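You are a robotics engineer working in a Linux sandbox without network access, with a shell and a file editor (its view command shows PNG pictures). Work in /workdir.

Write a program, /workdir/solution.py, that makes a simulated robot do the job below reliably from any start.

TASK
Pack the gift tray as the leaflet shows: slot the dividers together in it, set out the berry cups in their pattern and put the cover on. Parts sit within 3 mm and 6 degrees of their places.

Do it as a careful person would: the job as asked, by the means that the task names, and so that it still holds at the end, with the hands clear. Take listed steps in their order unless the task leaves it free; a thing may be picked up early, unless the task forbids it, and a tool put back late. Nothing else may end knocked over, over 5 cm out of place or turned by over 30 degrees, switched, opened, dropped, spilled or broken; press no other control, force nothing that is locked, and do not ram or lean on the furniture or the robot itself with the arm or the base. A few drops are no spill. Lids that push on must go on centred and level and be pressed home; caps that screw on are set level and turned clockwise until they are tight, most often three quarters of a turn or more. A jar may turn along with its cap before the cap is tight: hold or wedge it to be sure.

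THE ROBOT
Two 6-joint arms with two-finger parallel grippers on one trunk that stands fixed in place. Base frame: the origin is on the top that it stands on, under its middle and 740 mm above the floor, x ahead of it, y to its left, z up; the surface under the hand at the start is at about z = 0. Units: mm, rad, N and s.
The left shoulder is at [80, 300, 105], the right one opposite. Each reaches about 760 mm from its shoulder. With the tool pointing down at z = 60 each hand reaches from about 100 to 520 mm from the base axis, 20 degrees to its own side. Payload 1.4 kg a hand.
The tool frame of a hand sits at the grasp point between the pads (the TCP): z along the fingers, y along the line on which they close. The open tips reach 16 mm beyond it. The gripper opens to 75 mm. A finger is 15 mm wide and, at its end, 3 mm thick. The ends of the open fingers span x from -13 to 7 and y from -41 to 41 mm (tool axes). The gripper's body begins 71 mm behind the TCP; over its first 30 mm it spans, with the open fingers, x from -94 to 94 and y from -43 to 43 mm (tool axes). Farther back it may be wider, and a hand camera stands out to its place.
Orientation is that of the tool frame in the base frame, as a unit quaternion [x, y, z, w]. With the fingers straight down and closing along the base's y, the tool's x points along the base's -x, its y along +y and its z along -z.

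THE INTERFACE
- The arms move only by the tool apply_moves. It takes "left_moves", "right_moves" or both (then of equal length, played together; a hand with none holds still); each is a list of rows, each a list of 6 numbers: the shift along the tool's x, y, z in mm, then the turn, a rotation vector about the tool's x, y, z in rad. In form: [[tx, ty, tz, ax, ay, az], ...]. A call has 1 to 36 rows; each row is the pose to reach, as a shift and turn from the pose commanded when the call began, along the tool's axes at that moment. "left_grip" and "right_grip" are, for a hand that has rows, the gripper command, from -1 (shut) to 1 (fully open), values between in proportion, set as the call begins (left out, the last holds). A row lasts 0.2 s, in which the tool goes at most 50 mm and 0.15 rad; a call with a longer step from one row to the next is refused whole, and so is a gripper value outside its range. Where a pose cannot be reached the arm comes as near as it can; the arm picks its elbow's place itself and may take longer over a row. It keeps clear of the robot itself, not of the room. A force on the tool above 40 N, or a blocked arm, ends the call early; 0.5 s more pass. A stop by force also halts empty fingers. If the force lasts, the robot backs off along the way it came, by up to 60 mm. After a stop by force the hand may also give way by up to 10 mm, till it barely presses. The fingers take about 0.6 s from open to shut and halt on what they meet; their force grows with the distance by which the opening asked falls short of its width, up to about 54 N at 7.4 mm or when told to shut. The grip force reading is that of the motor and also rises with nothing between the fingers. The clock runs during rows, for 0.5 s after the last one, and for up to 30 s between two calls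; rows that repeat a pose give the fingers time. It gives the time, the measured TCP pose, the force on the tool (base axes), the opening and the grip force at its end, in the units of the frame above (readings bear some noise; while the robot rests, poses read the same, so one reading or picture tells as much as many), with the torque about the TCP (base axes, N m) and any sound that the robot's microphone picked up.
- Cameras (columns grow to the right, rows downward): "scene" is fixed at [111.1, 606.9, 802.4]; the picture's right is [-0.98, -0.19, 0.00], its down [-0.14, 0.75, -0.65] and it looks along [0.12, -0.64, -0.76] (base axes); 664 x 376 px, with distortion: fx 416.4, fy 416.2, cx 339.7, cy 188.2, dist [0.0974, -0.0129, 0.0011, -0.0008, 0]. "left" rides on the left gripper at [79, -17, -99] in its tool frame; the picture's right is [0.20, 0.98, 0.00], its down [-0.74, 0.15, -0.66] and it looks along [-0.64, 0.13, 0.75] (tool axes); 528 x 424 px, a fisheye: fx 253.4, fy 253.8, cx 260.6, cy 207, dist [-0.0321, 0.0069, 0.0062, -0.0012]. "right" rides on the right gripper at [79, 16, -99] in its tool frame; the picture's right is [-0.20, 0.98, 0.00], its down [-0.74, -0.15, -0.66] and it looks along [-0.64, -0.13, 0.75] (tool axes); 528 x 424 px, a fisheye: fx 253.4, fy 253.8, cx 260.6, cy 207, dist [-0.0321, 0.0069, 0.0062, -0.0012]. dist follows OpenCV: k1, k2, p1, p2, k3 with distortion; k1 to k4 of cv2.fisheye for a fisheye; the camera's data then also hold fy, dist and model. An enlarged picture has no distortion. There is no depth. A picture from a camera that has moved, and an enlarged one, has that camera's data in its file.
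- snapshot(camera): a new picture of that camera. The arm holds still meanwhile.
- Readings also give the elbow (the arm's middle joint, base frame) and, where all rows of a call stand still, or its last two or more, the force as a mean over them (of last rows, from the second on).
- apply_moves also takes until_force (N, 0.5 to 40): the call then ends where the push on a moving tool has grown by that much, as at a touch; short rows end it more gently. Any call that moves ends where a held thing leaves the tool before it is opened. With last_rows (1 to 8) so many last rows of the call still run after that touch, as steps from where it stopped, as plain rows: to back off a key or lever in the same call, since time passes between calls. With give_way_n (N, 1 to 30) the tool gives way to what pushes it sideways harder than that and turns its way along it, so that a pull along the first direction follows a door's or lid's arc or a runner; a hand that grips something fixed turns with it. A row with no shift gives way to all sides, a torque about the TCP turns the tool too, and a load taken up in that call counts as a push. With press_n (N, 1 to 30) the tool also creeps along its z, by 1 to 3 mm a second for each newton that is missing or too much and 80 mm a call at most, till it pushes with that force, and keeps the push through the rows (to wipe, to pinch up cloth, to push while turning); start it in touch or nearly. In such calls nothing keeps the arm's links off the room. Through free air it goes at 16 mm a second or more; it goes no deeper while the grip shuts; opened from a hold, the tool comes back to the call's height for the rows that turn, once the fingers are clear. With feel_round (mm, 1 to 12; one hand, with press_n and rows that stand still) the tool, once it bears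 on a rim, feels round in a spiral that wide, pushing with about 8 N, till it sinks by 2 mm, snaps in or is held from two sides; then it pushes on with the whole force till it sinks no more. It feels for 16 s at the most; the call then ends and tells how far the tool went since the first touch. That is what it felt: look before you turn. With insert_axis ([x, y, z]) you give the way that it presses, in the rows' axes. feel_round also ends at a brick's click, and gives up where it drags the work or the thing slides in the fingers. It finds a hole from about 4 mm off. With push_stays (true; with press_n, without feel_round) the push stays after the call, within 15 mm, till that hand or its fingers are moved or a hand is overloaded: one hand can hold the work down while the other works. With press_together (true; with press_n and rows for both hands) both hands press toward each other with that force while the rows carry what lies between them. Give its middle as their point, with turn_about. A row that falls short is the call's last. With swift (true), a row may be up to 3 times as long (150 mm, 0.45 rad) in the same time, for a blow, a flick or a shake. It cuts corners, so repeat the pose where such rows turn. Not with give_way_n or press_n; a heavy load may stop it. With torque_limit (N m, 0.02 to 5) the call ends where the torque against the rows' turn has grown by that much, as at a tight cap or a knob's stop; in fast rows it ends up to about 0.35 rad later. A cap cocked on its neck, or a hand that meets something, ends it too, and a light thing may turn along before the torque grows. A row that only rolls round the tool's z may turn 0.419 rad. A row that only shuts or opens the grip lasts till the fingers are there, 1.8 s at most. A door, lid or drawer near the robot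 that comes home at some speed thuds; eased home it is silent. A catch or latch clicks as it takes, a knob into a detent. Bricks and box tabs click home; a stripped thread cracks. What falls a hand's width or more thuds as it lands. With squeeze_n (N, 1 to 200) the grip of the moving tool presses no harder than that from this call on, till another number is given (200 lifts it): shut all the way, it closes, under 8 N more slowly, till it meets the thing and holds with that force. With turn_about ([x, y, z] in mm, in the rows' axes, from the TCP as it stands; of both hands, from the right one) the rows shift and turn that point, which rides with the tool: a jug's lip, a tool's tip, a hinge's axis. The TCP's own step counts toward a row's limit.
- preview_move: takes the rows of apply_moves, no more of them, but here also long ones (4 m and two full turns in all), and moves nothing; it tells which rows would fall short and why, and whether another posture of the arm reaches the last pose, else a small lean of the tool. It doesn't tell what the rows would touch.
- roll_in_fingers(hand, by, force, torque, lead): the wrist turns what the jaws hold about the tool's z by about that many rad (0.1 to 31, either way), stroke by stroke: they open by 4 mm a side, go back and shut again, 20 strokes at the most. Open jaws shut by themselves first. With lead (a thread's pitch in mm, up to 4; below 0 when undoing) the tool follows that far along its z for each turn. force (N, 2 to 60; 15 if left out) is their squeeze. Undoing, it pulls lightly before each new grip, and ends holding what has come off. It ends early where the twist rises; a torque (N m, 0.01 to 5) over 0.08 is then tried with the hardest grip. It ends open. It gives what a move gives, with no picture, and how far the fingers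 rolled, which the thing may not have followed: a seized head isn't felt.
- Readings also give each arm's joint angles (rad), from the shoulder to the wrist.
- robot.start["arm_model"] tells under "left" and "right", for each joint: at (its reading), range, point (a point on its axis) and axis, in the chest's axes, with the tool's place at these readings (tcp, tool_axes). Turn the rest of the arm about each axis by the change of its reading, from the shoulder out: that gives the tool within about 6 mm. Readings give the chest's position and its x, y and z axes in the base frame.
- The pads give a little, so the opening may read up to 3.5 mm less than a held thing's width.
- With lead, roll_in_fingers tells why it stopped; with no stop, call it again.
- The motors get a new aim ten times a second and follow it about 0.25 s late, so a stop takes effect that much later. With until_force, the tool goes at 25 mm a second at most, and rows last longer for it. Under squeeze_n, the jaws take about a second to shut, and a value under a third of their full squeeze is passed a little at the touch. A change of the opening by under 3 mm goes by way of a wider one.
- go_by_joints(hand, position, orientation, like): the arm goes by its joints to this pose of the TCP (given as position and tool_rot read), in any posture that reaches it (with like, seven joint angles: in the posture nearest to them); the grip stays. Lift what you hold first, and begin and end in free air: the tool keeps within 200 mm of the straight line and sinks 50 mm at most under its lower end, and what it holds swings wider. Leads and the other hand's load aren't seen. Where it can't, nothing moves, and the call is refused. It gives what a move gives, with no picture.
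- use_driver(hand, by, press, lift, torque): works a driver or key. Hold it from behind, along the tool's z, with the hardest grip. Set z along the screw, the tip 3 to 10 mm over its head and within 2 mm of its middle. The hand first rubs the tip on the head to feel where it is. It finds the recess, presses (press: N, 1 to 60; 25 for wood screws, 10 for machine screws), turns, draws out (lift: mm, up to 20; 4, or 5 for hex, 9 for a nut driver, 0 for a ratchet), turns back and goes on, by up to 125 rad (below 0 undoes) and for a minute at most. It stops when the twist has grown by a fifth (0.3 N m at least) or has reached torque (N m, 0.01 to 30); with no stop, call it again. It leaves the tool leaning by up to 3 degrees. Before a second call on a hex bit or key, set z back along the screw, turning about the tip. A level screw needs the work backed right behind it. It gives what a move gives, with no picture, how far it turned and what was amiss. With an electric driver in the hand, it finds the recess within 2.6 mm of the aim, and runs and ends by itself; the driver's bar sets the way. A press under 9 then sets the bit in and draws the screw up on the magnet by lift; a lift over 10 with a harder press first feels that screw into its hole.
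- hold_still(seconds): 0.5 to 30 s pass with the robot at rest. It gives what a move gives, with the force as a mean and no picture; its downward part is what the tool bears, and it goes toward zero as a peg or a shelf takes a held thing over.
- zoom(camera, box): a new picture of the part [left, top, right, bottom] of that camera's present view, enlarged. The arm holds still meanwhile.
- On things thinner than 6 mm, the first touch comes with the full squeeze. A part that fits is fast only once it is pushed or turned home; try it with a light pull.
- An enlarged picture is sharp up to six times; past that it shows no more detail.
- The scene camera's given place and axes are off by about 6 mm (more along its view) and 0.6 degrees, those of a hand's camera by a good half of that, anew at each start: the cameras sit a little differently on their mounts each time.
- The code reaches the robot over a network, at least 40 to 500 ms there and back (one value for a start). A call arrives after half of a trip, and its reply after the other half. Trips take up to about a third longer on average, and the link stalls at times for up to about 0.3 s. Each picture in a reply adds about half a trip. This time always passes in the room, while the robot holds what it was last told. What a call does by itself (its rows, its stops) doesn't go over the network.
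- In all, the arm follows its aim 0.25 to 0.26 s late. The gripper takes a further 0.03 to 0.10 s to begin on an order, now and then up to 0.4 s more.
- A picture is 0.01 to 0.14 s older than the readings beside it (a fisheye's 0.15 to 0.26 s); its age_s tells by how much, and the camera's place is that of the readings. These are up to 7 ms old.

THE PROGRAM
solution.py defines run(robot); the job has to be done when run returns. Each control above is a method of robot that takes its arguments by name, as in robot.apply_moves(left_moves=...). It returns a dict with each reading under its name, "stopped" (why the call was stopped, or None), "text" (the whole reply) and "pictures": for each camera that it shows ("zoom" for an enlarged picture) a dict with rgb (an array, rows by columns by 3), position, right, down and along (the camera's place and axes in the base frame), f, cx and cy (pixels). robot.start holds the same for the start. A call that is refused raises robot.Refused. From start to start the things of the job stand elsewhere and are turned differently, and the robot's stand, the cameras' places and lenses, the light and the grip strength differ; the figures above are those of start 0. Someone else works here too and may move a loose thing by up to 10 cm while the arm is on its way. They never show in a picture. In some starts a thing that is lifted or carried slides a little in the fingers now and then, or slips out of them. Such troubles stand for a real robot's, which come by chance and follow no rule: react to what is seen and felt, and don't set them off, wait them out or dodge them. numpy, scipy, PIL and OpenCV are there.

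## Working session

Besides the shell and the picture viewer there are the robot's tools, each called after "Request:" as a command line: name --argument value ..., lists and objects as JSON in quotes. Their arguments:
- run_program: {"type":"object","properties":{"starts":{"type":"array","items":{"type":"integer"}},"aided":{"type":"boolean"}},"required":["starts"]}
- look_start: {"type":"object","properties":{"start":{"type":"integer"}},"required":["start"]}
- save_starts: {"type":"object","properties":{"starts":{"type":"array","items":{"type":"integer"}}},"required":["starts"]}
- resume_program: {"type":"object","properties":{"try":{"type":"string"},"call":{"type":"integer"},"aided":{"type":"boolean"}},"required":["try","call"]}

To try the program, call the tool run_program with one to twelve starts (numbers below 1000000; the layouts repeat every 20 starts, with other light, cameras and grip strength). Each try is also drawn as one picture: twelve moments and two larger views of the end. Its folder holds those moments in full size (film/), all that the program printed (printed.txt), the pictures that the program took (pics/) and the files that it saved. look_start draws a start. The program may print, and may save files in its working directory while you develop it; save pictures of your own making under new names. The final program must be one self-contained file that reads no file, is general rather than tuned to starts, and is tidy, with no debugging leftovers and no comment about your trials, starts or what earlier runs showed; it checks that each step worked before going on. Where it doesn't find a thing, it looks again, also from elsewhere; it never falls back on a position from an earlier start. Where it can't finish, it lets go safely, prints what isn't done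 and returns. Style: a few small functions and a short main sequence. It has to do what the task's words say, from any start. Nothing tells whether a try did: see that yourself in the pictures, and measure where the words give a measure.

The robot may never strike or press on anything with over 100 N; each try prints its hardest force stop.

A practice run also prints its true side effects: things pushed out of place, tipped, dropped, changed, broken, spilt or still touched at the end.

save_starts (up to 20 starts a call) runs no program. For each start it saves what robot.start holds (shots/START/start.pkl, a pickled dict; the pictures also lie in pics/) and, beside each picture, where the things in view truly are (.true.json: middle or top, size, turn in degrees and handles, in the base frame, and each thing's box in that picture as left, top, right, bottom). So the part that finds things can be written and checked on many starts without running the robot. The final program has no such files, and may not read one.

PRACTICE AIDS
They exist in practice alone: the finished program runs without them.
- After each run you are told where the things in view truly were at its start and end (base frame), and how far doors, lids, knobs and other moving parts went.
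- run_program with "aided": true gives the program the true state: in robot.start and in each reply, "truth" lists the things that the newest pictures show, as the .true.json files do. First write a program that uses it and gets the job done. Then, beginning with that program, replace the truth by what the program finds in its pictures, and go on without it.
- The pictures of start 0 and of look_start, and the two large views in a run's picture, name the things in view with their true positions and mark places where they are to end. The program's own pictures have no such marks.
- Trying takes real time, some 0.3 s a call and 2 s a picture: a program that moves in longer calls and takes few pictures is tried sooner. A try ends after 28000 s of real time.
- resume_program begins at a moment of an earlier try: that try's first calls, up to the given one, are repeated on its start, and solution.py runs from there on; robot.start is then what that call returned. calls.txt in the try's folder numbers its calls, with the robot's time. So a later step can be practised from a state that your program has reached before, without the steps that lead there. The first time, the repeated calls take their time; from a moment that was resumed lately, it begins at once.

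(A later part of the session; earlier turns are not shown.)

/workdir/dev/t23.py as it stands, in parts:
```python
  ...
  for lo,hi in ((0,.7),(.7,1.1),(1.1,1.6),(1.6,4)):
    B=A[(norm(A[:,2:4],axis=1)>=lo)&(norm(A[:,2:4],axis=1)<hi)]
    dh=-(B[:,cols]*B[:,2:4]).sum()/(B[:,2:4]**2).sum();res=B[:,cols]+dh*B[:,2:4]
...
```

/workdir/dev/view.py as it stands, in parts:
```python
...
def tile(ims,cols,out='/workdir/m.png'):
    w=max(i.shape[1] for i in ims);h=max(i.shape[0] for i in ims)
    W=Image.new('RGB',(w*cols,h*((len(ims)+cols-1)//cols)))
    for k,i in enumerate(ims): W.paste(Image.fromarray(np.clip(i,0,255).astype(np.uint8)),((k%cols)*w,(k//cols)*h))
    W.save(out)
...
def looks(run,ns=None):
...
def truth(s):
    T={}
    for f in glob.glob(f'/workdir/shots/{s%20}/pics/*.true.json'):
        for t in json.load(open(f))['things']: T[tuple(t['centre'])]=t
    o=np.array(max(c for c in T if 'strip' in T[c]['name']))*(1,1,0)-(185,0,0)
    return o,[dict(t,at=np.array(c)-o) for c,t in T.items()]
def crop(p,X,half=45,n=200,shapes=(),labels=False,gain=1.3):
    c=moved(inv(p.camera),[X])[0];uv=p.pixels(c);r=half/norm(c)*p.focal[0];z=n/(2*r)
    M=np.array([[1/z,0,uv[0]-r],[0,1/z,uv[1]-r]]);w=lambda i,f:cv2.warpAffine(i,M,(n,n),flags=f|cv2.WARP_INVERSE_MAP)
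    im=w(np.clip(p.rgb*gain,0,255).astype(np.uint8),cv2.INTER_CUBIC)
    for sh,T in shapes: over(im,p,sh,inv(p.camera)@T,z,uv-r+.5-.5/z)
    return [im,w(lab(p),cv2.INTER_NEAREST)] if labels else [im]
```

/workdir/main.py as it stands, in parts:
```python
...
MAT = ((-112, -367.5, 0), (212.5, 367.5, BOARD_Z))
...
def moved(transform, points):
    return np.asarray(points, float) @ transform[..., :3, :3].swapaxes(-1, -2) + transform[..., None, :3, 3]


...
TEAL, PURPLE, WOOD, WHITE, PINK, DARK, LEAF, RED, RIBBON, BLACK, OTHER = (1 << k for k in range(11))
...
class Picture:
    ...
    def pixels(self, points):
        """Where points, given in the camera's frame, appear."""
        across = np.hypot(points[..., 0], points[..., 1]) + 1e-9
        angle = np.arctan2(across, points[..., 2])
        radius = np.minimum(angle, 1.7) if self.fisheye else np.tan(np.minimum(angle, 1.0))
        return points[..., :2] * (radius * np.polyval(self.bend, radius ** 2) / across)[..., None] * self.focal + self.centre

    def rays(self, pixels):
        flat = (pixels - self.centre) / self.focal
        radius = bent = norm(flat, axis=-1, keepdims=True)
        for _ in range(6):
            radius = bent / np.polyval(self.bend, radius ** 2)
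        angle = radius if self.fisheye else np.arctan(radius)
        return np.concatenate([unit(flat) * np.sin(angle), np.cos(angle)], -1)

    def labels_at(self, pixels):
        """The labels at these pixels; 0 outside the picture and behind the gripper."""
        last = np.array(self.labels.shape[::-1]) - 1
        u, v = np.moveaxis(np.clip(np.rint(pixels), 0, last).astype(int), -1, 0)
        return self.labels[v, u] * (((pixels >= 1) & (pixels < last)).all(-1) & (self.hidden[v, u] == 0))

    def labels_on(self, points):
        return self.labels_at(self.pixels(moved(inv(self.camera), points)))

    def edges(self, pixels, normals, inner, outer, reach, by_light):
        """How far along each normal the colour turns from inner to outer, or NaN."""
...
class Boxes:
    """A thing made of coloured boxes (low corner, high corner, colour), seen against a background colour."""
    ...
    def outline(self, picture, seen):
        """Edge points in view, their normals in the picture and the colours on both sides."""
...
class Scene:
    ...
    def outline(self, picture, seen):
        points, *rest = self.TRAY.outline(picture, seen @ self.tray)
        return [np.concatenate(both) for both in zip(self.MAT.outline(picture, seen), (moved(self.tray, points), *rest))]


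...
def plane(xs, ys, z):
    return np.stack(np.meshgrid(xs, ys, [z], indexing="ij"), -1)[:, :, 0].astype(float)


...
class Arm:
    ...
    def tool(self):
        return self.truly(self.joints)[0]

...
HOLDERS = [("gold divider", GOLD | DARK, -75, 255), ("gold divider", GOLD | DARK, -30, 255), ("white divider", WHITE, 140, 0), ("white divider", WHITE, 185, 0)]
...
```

View /workdir/m.png

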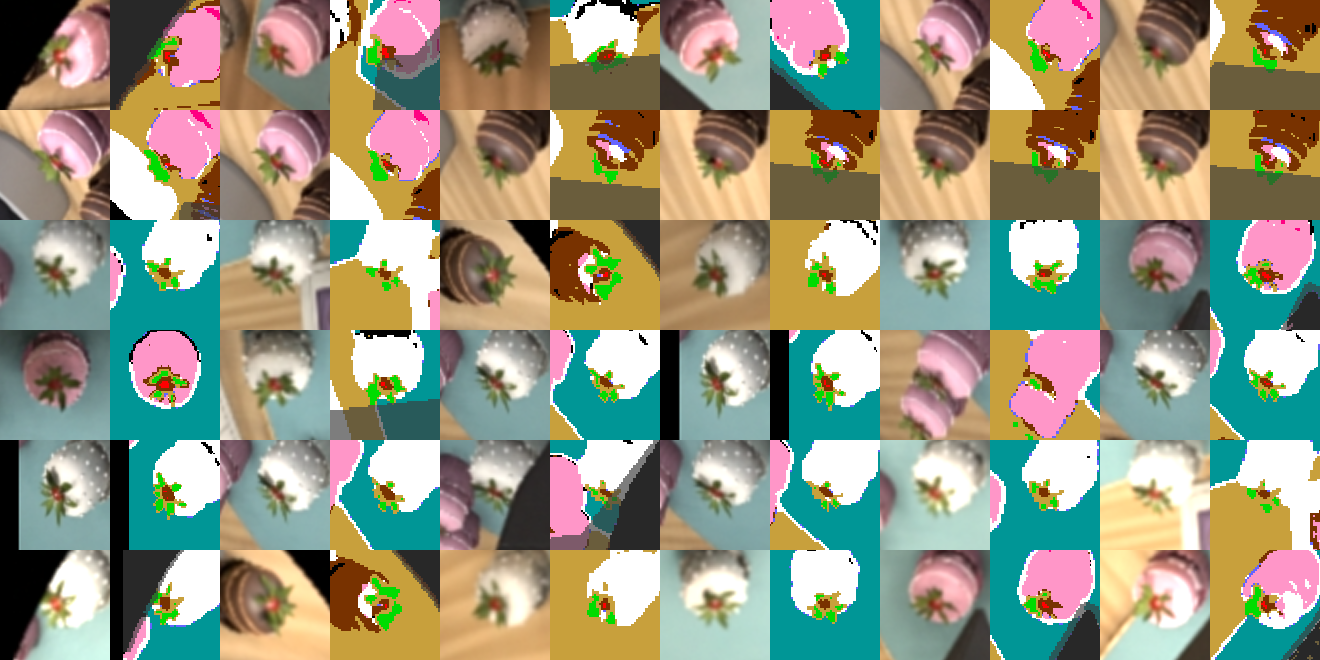

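```bash
cd /workdir/dev && cat > t24.py <<'E'
from view import *
def stem(p,X,reach=14):
    c=moved(inv(p.camera),[X])[0];uv=p.pixels(c);s=p.focal[0]/norm(c)
    pix=(uv+plane(np.arange(-24,24.1,.5),np.arange(-24,24.1,.5),0)[...,:2]*s).astype(np.float32)
    logs=np.log(cv2.remap(p.rgb,pix,None,cv2.INTER_CUBIC).clip(0)+4);labels=p.labels_at(pix)
    red=logs[...,0]-logs[...,1];blue=logs[...,2]-logs[...,1]
    g=lambda a,k:cv2.GaussianBlur(a,(0,0),k*2)
    dog=g(red,1.2)-g(red,4)
    leaf=g((labels==LEAF).astype(np.float32),6)
    sc=dog*(labels>0)*(norm(pix-uv,axis=-1)<reach*s)*np.minimum(leaf/.08,1)
    k=np.unravel_index(sc.argmax(),sc.shape)
    w=np.maximum(dog-dog[k]/2,0)*(norm(pix-pix[k],axis=-1)<5*s)
    return (pix*w[...,None]).sum((0,1))/(w.sum()+1e-9),s,sc[k],leaf[k]
R=[];N=[];rng=np.random.default_rng(0);ims=[]
for run,s in (('013_start1',1),('011_start3',3),('012_start23',23),('011_start8',8),('016_start1',1)):
    o,T=truth(s);C=np.array([t['at'] for t in T if 'cup' in t['name']])
    for p in looks(run):
        if p.n>100 or p.share<.4: continue
        for t in T:
            if 'cup' in t['name'] and t['tilt']<5:
                b=t['at']-(0,0,25);X=b+(0,0,48.5)
                if norm(X-p.camera[:3,3])<330 and p.labels_on([X])[0]:
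                    r=stem(p,X)
                    ray=p.camera[:3,:3]@p.rays(r[0]);e=p.camera[:3,3];hit=e+ray*(X[2]-e[2])/ray[2]
                    R.append((*(hit-X)[:2],*(ray[:2]/ray[2]),*r[1:]))
                    if r[2]<.12 and r[1]>1.1: ims+=crop(p,X,30,110,labels=True)
        for _ in range(40):
            X=np.r_[p.tool[:2,3]+rng.uniform(-120,120,2),60]
            if p.labels_on([X])[0] and (norm(p.pixels(moved(inv(p.camera),C+(0,0,10)))-p.pixels(moved(inv(p.camera),[X])),axis=1)>50).all(): N.append(stem(p,X)[2])
A=np.array(R)
for lo,hi in ((.7,.9),(.9,1.1),(1.1,1.3),(1.3,4)):
    B=A[(A[:,4]>=lo)&(A[:,4]<hi)];q=np.percentile(B[:,5],[0,10,50,90]);n=len(B);B=B[B[:,5]>.12]
    dh=-(B[:,:2]*B[:,2:4]).sum()/(B[:,2:4]**2).sum();res=B[:,:2]+dh*B[:,2:4]
    print(lo,hi,n,len(B),'h %.1f'%(48.5+dh),'rms',res.std(0),'max %.1f'%abs(res).max(),'score',q)
print(len(N),np.sort(N)[-12:])
if ims: tile(ims[:72],12)
E
python t24.py
```

```text
Traceback (most recent call last):
  File "/workdir/dev/t24.py", line 28, in <module>
    X=np.r_[p.tool[:2,3]+rng.uniform(-120,120,2),60]
            ^^^^^^
AttributeError: 'Picture' object has no attribute 'tool'
```

```bash
cd /workdir/dev && sed -i "s/p.tool\[:2,3\]/p.e['tool'][:2,3]/" t24.py && python t24.py
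```

```text
0.7 0.9 44 40 h 46.9 rms [0.81 1.06] max 2.7 score [0.01 0.17 0.39 0.49]
0.9 1.1 62 62 h 47.1 rms [0.94 0.84] max 2.2 score [0.23 0.3  0.46 0.61]
1.1 1.3 33 33 h 46.9 rms [0.81 0.98] max 2.5 score [0.13 0.36 0.58 0.73]
1.3 4 5 5 h 47.4 rms [0.49 0.94] max 1.3 score [0.44 0.51 0.66 0.71]
3129 [0.02 0.02 0.02 0.02 0.02 0.02 0.02 0.02 0.03 0.03 0.03 0.08]
```

```bash
cd /workdir/dev && for v in "np.maximum(g(red,.5)-.6*g(red,1.2)[k],0)*(norm(pix-pix[k],axis=-1)<5*s)" "(g(red,.7)>.65*g(red,1.2)[k])*(norm(pix-pix[k],axis=-1)<5*s)" "np.clip(g(red,.5)/g(red,1.2)[k]-.45,0,.3)*(norm(pix-pix[k],axis=-1)<5.5*s)" "np.clip(g(red,.5)/g(red,1.2)[k]-.6,0,.2)*(norm(pix-pix[k],axis=-1)<6*s)"; do sed "s|^    w=.*|    w=$v|; s/for _ in range(40)/for _ in range(0)/" t24.py > /tmp/t.py; PYTHONPATH=. python /tmp/t.py | cut -c1-60; done
```

```text
Traceback (most recent call last):
  File "/tmp/t.py", line 1, in <module>
    from view import *
  File "/workdir/dev/view.py", line 3, in <module>
    from main import *
  File "/workdir/main.py", line 10, in <module>
    import cv2
ModuleNotFoundError: No module named 'cv2'
Traceback (most recent call last):
  File "/tmp/t.py", line 1, in <module>
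    from view import *
  File "/workdir/dev/view.py", line 3, in <module>
    from main import *
  File "/workdir/main.py", line 10, in <module>
    import cv2
ModuleNotFoundError: No module named 'cv2'
Traceback (most recent call last):
  File "/tmp/t.py", line 1, in <module>
    from view import *
  File "/workdir/dev/view.py", line 3, in <module>
    from main import *
  File "/workdir/main.py", line 10, in <module>
    import cv2
ModuleNotFoundError: No module named 'cv2'
Traceback (most recent call last):
  File "/tmp/t.py", line 1, in <module>
    from view import *
  File "/workdir/dev/view.py", line 3, in <module>
    from main import *
  File "/workdir/main.py", line 10, in <module>
    import cv2
ModuleNotFoundError: No module named 'cv2'
```

```bash
cd /workdir/dev && for v in "np.maximum(g(red,.5)-.6*g(red,1.2)[k],0)*(norm(pix-pix[k],axis=-1)<5*s)" "(g(red,.7)>.65*g(red,1.2)[k])*(norm(pix-pix[k],axis=-1)<5*s)" "np.clip(g(red,.5)/g(red,1.2)[k]-.45,0,.3)*(norm(pix-pix[k],axis=-1)<5.5*s)" "np.clip(g(red,.5)/g(red,1.2)[k]-.6,0,.2)*(norm(pix-pix[k],axis=-1)<6*s)"; do sed "s|^    w=.*|    w=$v|; s/for _ in range(40)/for _ in range(0)/" t24.py > tmp_t.py; python tmp_t.py | cut -c1-60; done; rm tmp_t.py
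```

```text
0.7 0.9 44 40 h 46.7 rms [0.85 1.27] max 4.3 score [0.01 0.1
0.9 1.1 62 62 h 47.0 rms [0.92 0.82] max 2.1 score [0.23 0.3
1.1 1.3 33 33 h 46.7 rms [0.83 1.04] max 3.1 score [0.13 0.3
1.3 4 5 5 h 47.4 rms [0.51 0.93] max 1.3 score [0.44 0.51 0.
0 []
0.7 0.9 44 40 h 46.5 rms [0.85 1.33] max 5.0 score [0.01 0.1
0.9 1.1 62 62 h 46.9 rms [0.86 0.77] max 2.0 score [0.23 0.3
1.1 1.3 33 33 h 46.5 rms [0.82 1.11] max 3.9 score [0.13 0.3
1.3 4 5 5 h 47.2 rms [0.54 0.87] max 1.4 score [0.44 0.51 0.
0 []
0.7 0.9 44 40 h 46.4 rms [0.83 1.35] max 5.1 score [0.01 0.1
0.9 1.1 62 62 h 46.7 rms [0.88 0.78] max 2.4 score [0.23 0.3
1.1 1.3 33 33 h 46.2 rms [0.84 1.09] max 3.3 score [0.13 0.3
1.3 4 5 5 h 47.1 rms [0.56 0.82] max 1.3 score [0.44 0.51 0.
0 []
0.7 0.9 44 40 h 46.5 rms [0.91 1.46] max 6.3 score [0.01 0.1
0.9 1.1 62 62 h 46.9 rms [0.86 0.77] max 2.0 score [0.23 0.3
1.1 1.3 33 33 h 46.5 rms [0.78 1.08] max 3.8 score [0.13 0.3
1.3 4 5 5 h 47.3 rms [0.54 0.87] max 1.3 score [0.44 0.51 0.
0 []
```

```bash
cd /workdir/dev && python - <<'E'
s=open('t24.py').read().replace("for lo,hi in ((.7,.9),(.9,1.1),(1.1,1.3),(1.3,4)):","for lo,hi in ((0,.4),(.4,.7),(.7,1.),(1.,1.4),(1.4,4)):").replace("B=A[(A[:,4]>=lo)&(A[:,4]<hi)]","B=A[(norm(A[:,2:4],axis=1)>=lo)&(norm(A[:,2:4],axis=1)<hi)]").replace("range(40)","range(0)").replace("'score',q","'mean',res.mean(0)")
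exec(s)
E
```

```text
0 0.4 14 14 h 48.4 rms [0.52 0.32] max 1.2 mean [-0.02 -0.8 ]
0.4 0.7 30 30 h 49.2 rms [0.49 0.57] max 1.5 mean [-0.19 -0.43]
0.7 1.0 28 28 h 48.4 rms [0.43 0.62] max 1.3 mean [ 0.18 -0.37]
1.0 1.4 20 20 h 47.7 rms [0.61 0.66] max 1.5 mean [0.01 0.12]
1.4 4 52 48 h 46.6 rms [0.64 0.71] max 2.2 mean [ 0.13 -0.14]
0 []
```

```bash
cd /workdir/dev && cat > t25.py <<'E'
from view import *
P=[p for r,m in (('013_start1',44),('011_start3',99),('012_start23',99),('016_start1',90)) for p in looks(r) if p.share>0.4 and p.n<m]
def shape(c=62,l=8,w=8,h=12):
    return Boxes([(*MAT,TEAL)]+[((x-w,y+s*c-l,12),(x+w,y+s*c+l,12+h),WOOD|DARK) for _,_,x,y in HOLDERS for s in(-1,1)],WOOD,0.3)
def score(S):
    tot=0;n=0;good=0
    for p in P:
        seen=inv(p.camera)
        X,nn,a,b=S.outline(p,seen);k=((a|b)&DARK>0)&(norm(X-p.camera[:3,3],axis=1)<280)
        if k.sum()<5: continue
        X,nn,a,b=X[k],nn[k],a[k],b[k]
        d=p.edges(p.pixels(moved(seen,X)),nn,a,b,3,0.3)
        ok=~np.isnan(d);tot+=np.minimum(d[ok]**2,4).sum();n+=ok.sum();good+=len(d)
    return round(np.sqrt(tot/n),3),n,good
for kw in [{},dict(w=7.3),dict(w=9),dict(w=9.5),dict(w=10.3),dict(l=7.5),dict(l=7),dict(l=8.5),dict(h=11),dict(h=13),dict(c=61),dict(c=63)]:
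    print(kw,score(shape(**kw)))
E
python t25.py
```

```text
{} (np.float64(1.141), np.int64(1905), 3427)
{'w': 7.3} (np.float64(1.375), np.int64(1604), 3153)
{'w': 9} (np.float64(0.757), np.int64(2080), 3692)
{'w': 9.5} (np.float64(0.749), np.int64(2094), 3687)
{'w': 10.3} (np.float64(1.017), np.int64(2053), 3694)
{'l': 7.5} (np.float64(1.206), np.int64(1905), 3418)
{'l': 7} (np.float64(1.338), np.int64(1735), 3184)
{'l': 8.5} (np.float64(1.177), np.int64(1890), 3427)
{'h': 11} (np.float64(1.179), np.int64(1679), 3146)
{'h': 13} (np.float64(1.132), np.int64(1889), 3394)
{'c': 61} (np.float64(1.317), np.int64(1841), 3389)
{'c': 63} (np.float64(1.301), np.int64(1891), 3448)
```

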